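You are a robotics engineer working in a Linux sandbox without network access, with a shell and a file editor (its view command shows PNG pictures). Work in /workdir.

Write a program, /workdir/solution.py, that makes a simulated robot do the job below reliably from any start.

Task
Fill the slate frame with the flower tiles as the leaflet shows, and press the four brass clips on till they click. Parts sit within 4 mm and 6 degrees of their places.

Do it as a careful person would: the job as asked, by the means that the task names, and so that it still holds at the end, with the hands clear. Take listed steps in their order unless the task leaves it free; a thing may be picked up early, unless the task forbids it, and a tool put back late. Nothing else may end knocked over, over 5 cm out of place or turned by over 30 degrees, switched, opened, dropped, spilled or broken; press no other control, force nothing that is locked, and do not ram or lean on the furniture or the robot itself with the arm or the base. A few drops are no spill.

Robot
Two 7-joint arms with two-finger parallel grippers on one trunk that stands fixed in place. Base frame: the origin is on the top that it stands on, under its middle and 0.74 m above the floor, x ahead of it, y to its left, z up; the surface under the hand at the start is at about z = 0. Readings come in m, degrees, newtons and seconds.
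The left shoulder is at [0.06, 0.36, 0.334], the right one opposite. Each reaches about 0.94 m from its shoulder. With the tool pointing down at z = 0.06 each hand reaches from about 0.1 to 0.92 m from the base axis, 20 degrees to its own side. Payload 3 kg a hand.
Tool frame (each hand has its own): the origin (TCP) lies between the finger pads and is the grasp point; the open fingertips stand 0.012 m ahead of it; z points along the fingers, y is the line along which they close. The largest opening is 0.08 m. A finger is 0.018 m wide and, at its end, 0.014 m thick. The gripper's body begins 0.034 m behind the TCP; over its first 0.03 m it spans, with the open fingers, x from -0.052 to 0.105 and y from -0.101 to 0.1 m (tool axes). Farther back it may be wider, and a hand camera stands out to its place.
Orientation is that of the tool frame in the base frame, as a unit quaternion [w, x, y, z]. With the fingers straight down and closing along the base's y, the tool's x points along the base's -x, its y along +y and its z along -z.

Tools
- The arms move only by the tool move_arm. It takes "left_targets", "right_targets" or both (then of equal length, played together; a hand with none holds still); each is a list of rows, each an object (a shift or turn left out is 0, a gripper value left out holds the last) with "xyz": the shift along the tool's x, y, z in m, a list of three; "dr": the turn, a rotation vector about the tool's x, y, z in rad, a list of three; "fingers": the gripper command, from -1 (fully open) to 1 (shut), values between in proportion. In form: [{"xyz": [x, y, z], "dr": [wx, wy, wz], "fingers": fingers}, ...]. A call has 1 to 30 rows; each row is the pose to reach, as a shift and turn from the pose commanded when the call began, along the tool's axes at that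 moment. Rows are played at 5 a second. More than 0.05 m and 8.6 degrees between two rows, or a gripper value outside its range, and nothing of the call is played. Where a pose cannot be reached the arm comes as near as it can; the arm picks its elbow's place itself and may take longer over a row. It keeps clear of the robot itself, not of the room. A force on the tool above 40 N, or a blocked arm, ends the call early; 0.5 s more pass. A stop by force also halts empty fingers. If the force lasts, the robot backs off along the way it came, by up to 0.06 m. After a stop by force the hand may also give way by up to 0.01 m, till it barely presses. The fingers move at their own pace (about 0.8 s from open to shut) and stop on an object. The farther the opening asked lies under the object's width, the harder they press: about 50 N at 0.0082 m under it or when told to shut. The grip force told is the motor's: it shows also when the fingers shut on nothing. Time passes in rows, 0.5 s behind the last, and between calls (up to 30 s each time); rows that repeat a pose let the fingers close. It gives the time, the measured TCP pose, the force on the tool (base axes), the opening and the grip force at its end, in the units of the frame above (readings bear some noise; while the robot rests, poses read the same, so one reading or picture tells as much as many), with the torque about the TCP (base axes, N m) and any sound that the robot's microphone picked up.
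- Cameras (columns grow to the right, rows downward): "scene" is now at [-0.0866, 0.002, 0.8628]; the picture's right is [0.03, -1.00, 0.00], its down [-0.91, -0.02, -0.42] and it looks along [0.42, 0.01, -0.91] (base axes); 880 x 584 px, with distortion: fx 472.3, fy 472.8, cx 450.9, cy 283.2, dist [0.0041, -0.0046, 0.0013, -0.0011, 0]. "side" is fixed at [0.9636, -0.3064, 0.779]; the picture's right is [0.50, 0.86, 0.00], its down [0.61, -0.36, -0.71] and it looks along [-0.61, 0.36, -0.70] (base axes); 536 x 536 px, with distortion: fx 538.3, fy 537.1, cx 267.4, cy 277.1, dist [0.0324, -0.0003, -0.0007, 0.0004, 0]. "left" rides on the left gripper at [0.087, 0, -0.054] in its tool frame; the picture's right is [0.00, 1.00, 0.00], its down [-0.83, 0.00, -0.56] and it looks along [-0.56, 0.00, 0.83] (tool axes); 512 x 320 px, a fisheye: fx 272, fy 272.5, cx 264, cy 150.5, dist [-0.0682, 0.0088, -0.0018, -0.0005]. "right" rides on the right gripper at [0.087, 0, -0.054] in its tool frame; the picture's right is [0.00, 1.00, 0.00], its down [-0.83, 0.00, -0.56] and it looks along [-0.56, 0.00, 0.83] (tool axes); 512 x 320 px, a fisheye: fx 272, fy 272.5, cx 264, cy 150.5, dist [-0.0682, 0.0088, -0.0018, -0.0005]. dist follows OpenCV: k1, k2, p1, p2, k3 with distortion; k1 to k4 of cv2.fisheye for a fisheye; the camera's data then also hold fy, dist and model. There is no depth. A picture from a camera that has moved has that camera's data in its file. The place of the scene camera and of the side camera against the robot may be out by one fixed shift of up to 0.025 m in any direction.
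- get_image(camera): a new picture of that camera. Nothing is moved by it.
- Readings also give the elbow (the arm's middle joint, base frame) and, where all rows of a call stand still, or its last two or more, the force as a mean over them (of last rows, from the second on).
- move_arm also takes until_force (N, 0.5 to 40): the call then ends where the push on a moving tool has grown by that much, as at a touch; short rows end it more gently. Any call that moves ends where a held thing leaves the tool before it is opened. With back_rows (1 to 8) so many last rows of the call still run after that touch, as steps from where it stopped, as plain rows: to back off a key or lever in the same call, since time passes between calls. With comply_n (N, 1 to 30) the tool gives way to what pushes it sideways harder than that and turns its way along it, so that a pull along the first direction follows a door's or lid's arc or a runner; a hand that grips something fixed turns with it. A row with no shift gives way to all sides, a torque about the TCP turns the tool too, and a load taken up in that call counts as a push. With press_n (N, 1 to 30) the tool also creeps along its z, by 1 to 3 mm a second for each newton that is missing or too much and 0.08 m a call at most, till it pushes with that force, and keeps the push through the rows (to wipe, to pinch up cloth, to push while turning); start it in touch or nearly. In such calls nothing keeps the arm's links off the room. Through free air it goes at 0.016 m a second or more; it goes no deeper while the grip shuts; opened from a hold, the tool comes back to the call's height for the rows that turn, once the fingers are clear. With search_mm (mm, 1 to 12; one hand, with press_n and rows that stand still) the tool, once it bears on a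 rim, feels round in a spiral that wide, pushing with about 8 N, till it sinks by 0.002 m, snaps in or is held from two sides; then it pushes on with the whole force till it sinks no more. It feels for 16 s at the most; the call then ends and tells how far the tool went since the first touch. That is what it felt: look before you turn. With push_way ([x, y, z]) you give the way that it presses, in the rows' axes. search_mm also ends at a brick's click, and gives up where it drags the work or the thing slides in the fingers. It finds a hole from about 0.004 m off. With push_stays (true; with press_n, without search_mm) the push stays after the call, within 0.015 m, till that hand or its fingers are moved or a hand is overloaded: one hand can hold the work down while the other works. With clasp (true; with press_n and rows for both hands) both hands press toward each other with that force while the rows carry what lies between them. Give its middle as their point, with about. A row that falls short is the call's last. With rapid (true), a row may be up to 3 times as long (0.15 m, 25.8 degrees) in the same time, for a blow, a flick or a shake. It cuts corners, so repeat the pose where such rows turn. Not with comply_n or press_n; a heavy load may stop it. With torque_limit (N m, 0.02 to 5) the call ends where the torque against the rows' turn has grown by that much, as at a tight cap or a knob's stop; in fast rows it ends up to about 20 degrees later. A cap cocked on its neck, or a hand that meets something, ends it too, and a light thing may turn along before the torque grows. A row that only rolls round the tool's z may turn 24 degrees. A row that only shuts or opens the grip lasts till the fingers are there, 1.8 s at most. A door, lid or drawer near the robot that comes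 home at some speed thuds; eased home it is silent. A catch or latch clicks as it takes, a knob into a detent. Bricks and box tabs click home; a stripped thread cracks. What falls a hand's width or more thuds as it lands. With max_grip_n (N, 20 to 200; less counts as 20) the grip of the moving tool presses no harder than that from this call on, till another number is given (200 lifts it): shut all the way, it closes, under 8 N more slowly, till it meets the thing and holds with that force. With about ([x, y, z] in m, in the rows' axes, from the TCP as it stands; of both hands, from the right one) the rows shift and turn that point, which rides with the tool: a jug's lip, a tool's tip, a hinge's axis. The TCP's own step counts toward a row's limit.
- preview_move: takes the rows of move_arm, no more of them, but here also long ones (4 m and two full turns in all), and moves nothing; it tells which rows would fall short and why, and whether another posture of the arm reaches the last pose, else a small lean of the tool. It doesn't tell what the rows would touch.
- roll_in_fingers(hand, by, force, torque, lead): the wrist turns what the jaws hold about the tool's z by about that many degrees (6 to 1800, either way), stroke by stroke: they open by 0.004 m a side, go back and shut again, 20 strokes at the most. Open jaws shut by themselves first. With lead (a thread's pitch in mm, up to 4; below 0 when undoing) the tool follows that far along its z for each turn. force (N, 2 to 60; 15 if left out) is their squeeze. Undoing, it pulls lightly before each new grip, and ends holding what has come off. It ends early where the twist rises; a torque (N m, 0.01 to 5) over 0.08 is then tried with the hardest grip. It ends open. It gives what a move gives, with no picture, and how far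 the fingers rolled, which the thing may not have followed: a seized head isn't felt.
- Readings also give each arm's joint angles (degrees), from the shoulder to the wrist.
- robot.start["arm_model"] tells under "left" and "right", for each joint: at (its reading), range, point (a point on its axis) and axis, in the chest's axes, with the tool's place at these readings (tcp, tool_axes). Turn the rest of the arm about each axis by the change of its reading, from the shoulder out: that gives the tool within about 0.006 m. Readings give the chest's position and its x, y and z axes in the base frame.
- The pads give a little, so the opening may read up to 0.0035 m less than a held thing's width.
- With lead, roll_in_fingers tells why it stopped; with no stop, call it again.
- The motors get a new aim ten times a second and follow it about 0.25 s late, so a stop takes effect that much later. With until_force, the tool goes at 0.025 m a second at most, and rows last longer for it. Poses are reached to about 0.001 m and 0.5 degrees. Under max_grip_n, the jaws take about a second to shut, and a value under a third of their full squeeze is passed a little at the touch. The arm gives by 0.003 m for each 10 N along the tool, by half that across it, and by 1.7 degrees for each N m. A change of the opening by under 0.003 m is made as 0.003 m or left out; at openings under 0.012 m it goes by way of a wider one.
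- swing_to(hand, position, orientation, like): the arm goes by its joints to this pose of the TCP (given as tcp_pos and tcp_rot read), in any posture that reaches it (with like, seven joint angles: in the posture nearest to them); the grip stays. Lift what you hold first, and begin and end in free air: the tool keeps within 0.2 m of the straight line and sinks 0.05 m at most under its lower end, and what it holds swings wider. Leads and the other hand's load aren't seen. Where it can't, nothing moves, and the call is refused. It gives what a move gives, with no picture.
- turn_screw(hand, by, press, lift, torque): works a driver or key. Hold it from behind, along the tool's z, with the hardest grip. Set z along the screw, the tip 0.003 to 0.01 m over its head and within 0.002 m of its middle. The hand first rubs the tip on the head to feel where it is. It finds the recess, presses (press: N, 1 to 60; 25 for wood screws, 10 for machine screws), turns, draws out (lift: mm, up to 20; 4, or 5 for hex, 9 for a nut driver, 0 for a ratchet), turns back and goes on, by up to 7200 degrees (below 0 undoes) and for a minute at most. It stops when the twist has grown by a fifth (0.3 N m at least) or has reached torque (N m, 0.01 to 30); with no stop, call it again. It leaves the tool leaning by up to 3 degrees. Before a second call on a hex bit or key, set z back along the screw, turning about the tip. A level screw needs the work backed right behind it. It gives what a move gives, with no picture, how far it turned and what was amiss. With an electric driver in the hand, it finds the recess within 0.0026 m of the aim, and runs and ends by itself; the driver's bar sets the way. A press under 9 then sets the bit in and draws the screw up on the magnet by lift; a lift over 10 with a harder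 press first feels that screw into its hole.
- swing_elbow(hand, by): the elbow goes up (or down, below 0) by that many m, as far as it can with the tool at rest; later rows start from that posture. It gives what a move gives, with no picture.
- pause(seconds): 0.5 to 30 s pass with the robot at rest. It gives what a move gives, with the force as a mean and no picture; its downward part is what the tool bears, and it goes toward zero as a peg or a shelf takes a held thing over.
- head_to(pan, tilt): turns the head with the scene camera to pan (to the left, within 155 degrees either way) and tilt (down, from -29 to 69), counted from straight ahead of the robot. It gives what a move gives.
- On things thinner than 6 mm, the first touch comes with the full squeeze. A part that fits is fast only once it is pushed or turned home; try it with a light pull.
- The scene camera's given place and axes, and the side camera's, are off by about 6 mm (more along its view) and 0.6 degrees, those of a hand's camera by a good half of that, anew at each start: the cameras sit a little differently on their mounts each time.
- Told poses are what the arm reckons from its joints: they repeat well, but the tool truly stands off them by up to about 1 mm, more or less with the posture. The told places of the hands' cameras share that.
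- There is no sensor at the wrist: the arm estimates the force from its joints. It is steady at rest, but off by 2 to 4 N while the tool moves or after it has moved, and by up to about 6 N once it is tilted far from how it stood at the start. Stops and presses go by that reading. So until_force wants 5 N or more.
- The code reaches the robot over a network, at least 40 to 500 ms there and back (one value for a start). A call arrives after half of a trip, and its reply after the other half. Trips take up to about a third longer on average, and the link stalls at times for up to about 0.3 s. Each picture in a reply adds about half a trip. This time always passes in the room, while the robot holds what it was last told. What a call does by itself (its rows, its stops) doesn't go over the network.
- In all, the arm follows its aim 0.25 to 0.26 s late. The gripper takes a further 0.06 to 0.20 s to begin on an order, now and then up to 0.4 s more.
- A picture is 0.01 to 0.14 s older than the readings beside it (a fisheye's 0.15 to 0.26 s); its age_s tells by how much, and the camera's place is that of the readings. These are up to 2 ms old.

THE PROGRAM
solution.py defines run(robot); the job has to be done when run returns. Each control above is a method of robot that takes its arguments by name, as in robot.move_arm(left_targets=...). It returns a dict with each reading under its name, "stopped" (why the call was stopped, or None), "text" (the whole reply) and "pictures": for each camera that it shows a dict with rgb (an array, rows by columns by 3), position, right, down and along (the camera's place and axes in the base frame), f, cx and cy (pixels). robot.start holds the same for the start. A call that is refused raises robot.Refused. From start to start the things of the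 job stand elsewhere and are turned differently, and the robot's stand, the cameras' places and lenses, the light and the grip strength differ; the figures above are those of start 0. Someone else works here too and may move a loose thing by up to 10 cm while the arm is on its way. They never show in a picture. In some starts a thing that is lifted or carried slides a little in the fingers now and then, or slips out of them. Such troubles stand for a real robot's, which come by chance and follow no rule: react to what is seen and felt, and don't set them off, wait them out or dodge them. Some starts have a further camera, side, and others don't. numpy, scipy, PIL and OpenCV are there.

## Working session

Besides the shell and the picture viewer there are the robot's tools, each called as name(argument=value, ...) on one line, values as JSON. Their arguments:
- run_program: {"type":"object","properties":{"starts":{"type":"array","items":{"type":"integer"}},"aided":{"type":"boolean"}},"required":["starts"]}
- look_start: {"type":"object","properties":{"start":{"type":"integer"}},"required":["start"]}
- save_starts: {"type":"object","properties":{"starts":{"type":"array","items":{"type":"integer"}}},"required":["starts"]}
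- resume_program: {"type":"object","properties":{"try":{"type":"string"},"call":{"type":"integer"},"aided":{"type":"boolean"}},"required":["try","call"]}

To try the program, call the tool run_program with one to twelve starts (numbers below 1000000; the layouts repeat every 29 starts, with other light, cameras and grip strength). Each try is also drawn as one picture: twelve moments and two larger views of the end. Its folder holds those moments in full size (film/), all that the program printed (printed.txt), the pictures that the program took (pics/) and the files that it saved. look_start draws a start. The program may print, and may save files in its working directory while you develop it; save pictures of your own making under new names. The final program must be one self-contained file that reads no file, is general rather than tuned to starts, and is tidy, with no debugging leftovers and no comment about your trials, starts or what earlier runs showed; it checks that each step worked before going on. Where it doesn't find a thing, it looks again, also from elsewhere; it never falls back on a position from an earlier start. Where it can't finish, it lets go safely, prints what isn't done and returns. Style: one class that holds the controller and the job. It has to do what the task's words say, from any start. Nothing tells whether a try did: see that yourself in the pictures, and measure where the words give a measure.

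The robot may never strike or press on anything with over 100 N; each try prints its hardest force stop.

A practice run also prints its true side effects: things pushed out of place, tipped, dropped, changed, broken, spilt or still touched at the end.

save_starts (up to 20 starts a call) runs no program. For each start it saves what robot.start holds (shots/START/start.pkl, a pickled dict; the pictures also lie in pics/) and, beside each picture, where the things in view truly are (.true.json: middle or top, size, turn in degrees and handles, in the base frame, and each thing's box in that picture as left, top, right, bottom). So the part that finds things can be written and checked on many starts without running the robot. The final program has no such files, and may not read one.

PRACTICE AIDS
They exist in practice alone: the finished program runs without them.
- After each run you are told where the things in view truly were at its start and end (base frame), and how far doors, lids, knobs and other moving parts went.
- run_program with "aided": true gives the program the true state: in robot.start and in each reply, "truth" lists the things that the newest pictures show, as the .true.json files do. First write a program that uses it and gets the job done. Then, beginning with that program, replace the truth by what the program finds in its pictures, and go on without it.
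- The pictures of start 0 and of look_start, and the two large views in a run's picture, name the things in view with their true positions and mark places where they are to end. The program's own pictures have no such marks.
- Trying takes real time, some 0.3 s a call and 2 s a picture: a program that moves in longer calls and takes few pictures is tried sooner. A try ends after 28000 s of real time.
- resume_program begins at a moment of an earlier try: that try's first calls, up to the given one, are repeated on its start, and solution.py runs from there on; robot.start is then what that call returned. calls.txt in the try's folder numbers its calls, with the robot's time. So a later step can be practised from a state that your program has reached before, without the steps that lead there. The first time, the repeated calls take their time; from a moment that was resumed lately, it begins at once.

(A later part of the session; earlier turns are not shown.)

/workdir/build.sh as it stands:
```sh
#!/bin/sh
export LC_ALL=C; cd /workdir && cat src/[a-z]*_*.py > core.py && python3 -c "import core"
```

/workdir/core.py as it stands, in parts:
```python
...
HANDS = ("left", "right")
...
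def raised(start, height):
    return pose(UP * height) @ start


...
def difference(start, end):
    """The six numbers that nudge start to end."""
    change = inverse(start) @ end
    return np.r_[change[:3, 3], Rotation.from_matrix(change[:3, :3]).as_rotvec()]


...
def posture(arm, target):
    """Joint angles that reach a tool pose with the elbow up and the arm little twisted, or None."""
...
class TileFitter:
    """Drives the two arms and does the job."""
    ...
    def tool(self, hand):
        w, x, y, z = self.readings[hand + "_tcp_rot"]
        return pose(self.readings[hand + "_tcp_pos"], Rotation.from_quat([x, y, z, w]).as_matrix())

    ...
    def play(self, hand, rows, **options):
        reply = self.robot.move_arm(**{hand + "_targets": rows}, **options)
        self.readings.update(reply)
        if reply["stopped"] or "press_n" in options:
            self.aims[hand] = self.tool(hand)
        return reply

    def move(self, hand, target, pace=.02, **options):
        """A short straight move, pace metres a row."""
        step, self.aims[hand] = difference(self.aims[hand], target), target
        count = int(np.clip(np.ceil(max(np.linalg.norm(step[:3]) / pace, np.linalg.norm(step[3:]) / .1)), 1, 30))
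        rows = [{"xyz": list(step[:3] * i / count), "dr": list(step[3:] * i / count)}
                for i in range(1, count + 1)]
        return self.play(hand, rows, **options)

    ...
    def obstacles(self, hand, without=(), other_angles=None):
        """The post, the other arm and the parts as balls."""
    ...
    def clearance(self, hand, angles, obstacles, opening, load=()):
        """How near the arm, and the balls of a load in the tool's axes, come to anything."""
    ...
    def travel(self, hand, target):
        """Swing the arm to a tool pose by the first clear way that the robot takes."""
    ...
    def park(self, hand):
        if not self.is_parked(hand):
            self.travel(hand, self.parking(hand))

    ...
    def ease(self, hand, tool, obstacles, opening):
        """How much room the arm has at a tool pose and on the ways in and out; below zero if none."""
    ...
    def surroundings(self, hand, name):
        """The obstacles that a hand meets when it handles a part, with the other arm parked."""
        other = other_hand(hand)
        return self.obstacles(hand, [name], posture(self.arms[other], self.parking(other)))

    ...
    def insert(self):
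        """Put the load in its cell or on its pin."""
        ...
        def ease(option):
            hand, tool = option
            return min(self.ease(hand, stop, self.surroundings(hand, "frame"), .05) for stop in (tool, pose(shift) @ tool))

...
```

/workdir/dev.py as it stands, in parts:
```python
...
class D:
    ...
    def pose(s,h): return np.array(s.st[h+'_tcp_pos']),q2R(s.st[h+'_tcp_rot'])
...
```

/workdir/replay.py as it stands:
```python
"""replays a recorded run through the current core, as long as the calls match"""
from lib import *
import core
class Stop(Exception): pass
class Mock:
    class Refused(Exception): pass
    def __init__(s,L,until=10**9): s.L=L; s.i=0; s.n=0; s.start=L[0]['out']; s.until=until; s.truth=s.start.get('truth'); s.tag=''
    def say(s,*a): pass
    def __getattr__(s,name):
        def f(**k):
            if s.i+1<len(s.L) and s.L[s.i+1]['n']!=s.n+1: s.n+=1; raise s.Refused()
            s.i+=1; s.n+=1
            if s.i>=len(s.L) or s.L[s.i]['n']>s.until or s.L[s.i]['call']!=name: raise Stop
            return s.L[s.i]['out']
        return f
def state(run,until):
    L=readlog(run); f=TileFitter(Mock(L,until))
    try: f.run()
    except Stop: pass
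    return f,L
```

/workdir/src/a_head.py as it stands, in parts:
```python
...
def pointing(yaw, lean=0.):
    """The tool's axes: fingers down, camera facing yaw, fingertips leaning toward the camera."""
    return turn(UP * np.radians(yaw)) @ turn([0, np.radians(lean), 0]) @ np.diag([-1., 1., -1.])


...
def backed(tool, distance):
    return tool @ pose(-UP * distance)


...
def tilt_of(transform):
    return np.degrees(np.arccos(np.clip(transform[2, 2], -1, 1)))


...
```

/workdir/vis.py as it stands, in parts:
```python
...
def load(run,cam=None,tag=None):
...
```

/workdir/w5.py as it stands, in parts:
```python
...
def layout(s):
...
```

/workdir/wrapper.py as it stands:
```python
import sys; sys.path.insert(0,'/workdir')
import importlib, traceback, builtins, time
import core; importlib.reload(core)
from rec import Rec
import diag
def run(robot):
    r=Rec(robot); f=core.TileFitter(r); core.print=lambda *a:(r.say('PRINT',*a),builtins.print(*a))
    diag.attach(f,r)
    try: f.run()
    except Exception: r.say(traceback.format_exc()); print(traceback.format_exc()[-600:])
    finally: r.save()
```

run_program(starts=[24,1,0], aided=true)

```text
start 24: the program ran to its end; ended at 1235 s after 1208 calls; force stops 0; side effects: none; picture: runs/022_start24/film.png
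truly, at the start (base frame, m): slate frame middle [0.206, -0.07, 0.026], turned -87.0 degrees; green flower tile middle [0.182, -0.394, 0.022], turned -80.0 degrees; yellow flower tile middle [0.427, 0.126, 0.026], turned 94.0 degrees; blue flower tile middle [0.363, -0.274, 0.028], turned 0.0 degrees; pink flower tile middle [0.263, 0.306, 0.026], turned -145.0 degrees; red flower tile middle [0.261, -0.278, 0.026], turned -110.0 degrees; teal flower tile middle [0.424, 0.308, 0.028], turned 145.0 degrees; orange flower tile middle [0.165, 0.145, 0.014], turned -66.0 degrees; purple flower tile middle [0.423, -0.403, 0.028], turned 85.0 degrees; brass clip middle [0.509, 0.041, 0.02], turned 59.0 degrees; brass clip middle [0.418, -0.031, 0.02], turned 15.0 degrees; brass clip middle [0.505, -0.213, 0.02], turned -47.0 degrees; brass clip middle [0.459, -0.266, 0.02], turned 18.0 degrees; tile panel leaflet middle [0.652, -0.07, 0.133], turned -90.0 degrees; panel ware board middle [0.375, -0.07, 0.006], turned -90.0 degrees; rubber stamp middle [0.848, -0.26, 0.179], turned -90.0 degrees
truly, at the end (base frame, m): slate frame middle [0.261, -0.069, 0.027], turned -88.0 degrees; green flower tile middle [0.182, -0.393, 0.022], turned -80.0 degrees; yellow flower tile middle [0.236, -0.042, 0.041], turned -88.0 degrees; blue flower tile middle [0.236, -0.097, 0.042], turned -88.0 degrees; pink flower tile middle [0.238, -0.149, 0.041], turned -88.0 degrees; red flower tile middle [0.264, -0.278, 0.026], turned -110.0 degrees; teal flower tile middle [0.283, -0.04, 0.043], turned -87.0 degrees; orange flower tile middle [0.285, -0.097, 0.042], turned -88.0 degrees; purple flower tile middle [0.29, -0.148, 0.043], turned -88.0 degrees; brass clip middle [0.512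, 0.041, 0.02], turned 59.0 degrees; brass clip middle [0.421, -0.031, 0.02], turned 14.0 degrees; brass clip middle [0.508, -0.213, 0.02], turned -47.0 degrees; brass clip middle [0.463, -0.266, 0.02], turned 17.0 degrees
red: no clear way was found
red: no clear way was found
red: no clear way was found
red: no clear way was found
red: no clear way was found
red: no clear way was found
red: no clear way was found
red: no clear way was found
green: no hand has room to take it
green: no hand has room to take it
green: no hand has room to take it
green: no hand has room to take it
green: no hand has room to take it
green: no hand has room to take it
green: no hand has room to take it
green: no hand has room to take it
pink: no clear way was found
pink: no clear way was found
pink: no clear way was found
pink: it lies otherwise than was thought
red: no clear way was found
red: no clear way was found
red: no clear way was found
red: no clear way was found
red: no clear way was found
red: no clear way was found
red: no clear way was found
red: no clear way was found
green: no hand has room to take it
green: no hand has room to take it
green: no hand has room to take it
green: no hand has room to take it
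green: no hand has room to take it
green: no hand has room to take it
green: no hand has room to take it
green: no hand has room to take it
red: no clear way was found
red: no clear way was found
red: no clear way was found
red: no clear way was found
red: no clear way was found
red: no clear way was found
red: no clear way was found
red: no clear way was found
green: no hand has room to take it
green: no hand has room to take it
green: no hand has room to take it
green: no hand has room to take it
green: no hand has room to take it
green: no hand has room to take it
green: no hand has room to take it
green: no hand has room to take it
Not done: red, green, clip 1, clip 2, clip 3, clip 4

start 1: the program ran to its end; ended at 832 s after 435 calls; force stops 0; side effects: none; picture: runs/022_start1/film.png
truly, at the start (base frame, m): slate frame middle [0.271, -0.121, 0.027], turned -178.0 degrees; green flower tile middle [0.289, -0.477, 0.028], turned 74.0 degrees; yellow flower tile middle [0.369, 0.075, 0.026], turned -125.0 degrees; blue flower tile middle [0.464, -0.266, 0.028], turned -13.0 degrees; pink flower tile middle [0.183, 0.254, 0.02], turned 9.0 degrees; red flower tile middle [0.196, -0.353, 0.023], turned 123.0 degrees; teal flower tile middle [0.385, 0.239, 0.028], turned 136.0 degrees; orange flower tile middle [0.223, 0.115, 0.026], turned 47.0 degrees; purple flower tile middle [0.399, -0.424, 0.028], turned -1.0 degrees; brass clip middle [0.463, 0.056, 0.02], turned -57.0 degrees; brass clip middle [0.454, -0.064, 0.02], turned 149.0 degrees; brass clip middle [0.454, -0.174, 0.02], turned -18.0 degrees; brass clip middle [0.517, -0.001, 0.02], turned -126.0 degrees; tile panel leaflet middle [0.659, -0.153, 0.133], turned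 -91.0 degrees; rubber stamp middle [0.848, -0.31, 0.179], turned -90.0 degrees; ink pad middle [0.888, -0.22, 0.147], turned 0.0 degrees
truly, at the end (base frame, m): slate frame middle [0.27, -0.121, 0.027], turned -177.0 degrees; green flower tile middle [0.35, -0.093, 0.044], turned -177.0 degrees; yellow flower tile middle [0.296, -0.095, 0.041], turned -177.0 degrees; blue flower tile middle [0.241, -0.098, 0.042], turned -177.0 degrees; pink flower tile middle [0.188, -0.099, 0.04], turned -177.0 degrees; red flower tile middle [0.351, -0.14, 0.042], turned -178.0 degrees; teal flower tile middle [0.299, -0.143, 0.043], turned -177.0 degrees; orange flower tile middle [0.244, -0.145, 0.041], turned -177.0 degrees; purple flower tile middle [0.19, -0.151, 0.042], turned -177.0 degrees; brass clip middle [0.329, -0.182, 0.044], turned 36.0 degrees; brass clip middle [0.217, -0.187, 0.043], turned -133.0 degrees; brass clip middle [0.323, -0.054, 0.044], turned 165.0 degrees; brass clip middle [0.211, -0.059, 0.043], turned -16.0 degrees
All tiles and clips are fitted.

start 0: the program ran to its end; ended at 728 s after 482 calls; force stops 0; side effects: none; picture: runs/022_start0/film.png
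truly, at the start (base frame, m): slate frame middle [0.32, -0.07, 0.028], turned -90.0 degrees; green flower tile middle [0.246, -0.388, 0.028], turned 119.0 degrees; yellow flower tile middle [0.369, 0.125, 0.026], turned -125.0 degrees; blue flower tile middle [0.324, -0.281, 0.028], turned 29.0 degrees; pink flower tile middle [0.245, 0.289, 0.026], turned 37.0 degrees; red flower tile middle [0.169, -0.217, 0.019], turned -114.0 degrees; teal flower tile middle [0.385, 0.343, 0.028], turned -144.0 degrees; orange flower tile middle [0.177, -0.075, 0.021], turned 137.0 degrees; purple flower tile middle [0.499, -0.325, 0.028], turned 143.0 degrees; brass clip middle [0.441, -0.108, 0.02], turned -125.0 degrees; brass clip middle [0.51, -0.005, 0.02], turned -92.0 degrees; brass clip middle [0.501, -0.223, 0.02], turned 124.0 degrees; brass clip middle [0.503, -0.105, 0.02], turned -64.0 degrees; tile panel leaflet middle [0.652, -0.07, 0.133], turned -90.0 degrees; rubber stamp middle [0.848, -0.26, 0.179], turned -90.0 degrees; delivery note middle [0.883, -0.48, 0.14], its own corners [[0.809, -0.585, 0.14], [0.957, -0.585, 0.14], [0.957, -0.375, 0.14], [0.809, -0.375, 0.14]], 100% lying open
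truly, at the end (base frame, m): slate frame middle [0.32, -0.07, 0.028], turned -90.0 degrees; green flower tile middle [0.297, 0.011, 0.044], turned -90.0 degrees; yellow flower tile middle [0.296, -0.042, 0.042], turned -90.0 degrees; blue flower tile middle [0.296, -0.099, 0.044], turned -90.0 degrees; pink flower tile middle [0.296, -0.151, 0.042], turned -90.0 degrees; red flower tile middle [0.344, 0.011, 0.042], turned -90.0 degrees; teal flower tile middle [0.344, -0.041, 0.044], turned -90.0 degrees; orange flower tile middle [0.344, -0.097, 0.042], turned -90.0 degrees; purple flower tile middle [0.347, -0.151, 0.044], turned -90.0 degrees; brass clip middle [0.384, -0.014, 0.045], turned 144.0 degrees; brass clip middle [0.256, -0.126, 0.045], turned -76.0 degrees; brass clip middle [0.256, -0.014, 0.045], turned 108.0 degrees; brass clip middle [0.384, -0.126, 0.045], turned 101.0 degrees
teal: it slipped out of the fingers
teal: it doesn't lie in its cell
All tiles and clips are fitted.
```

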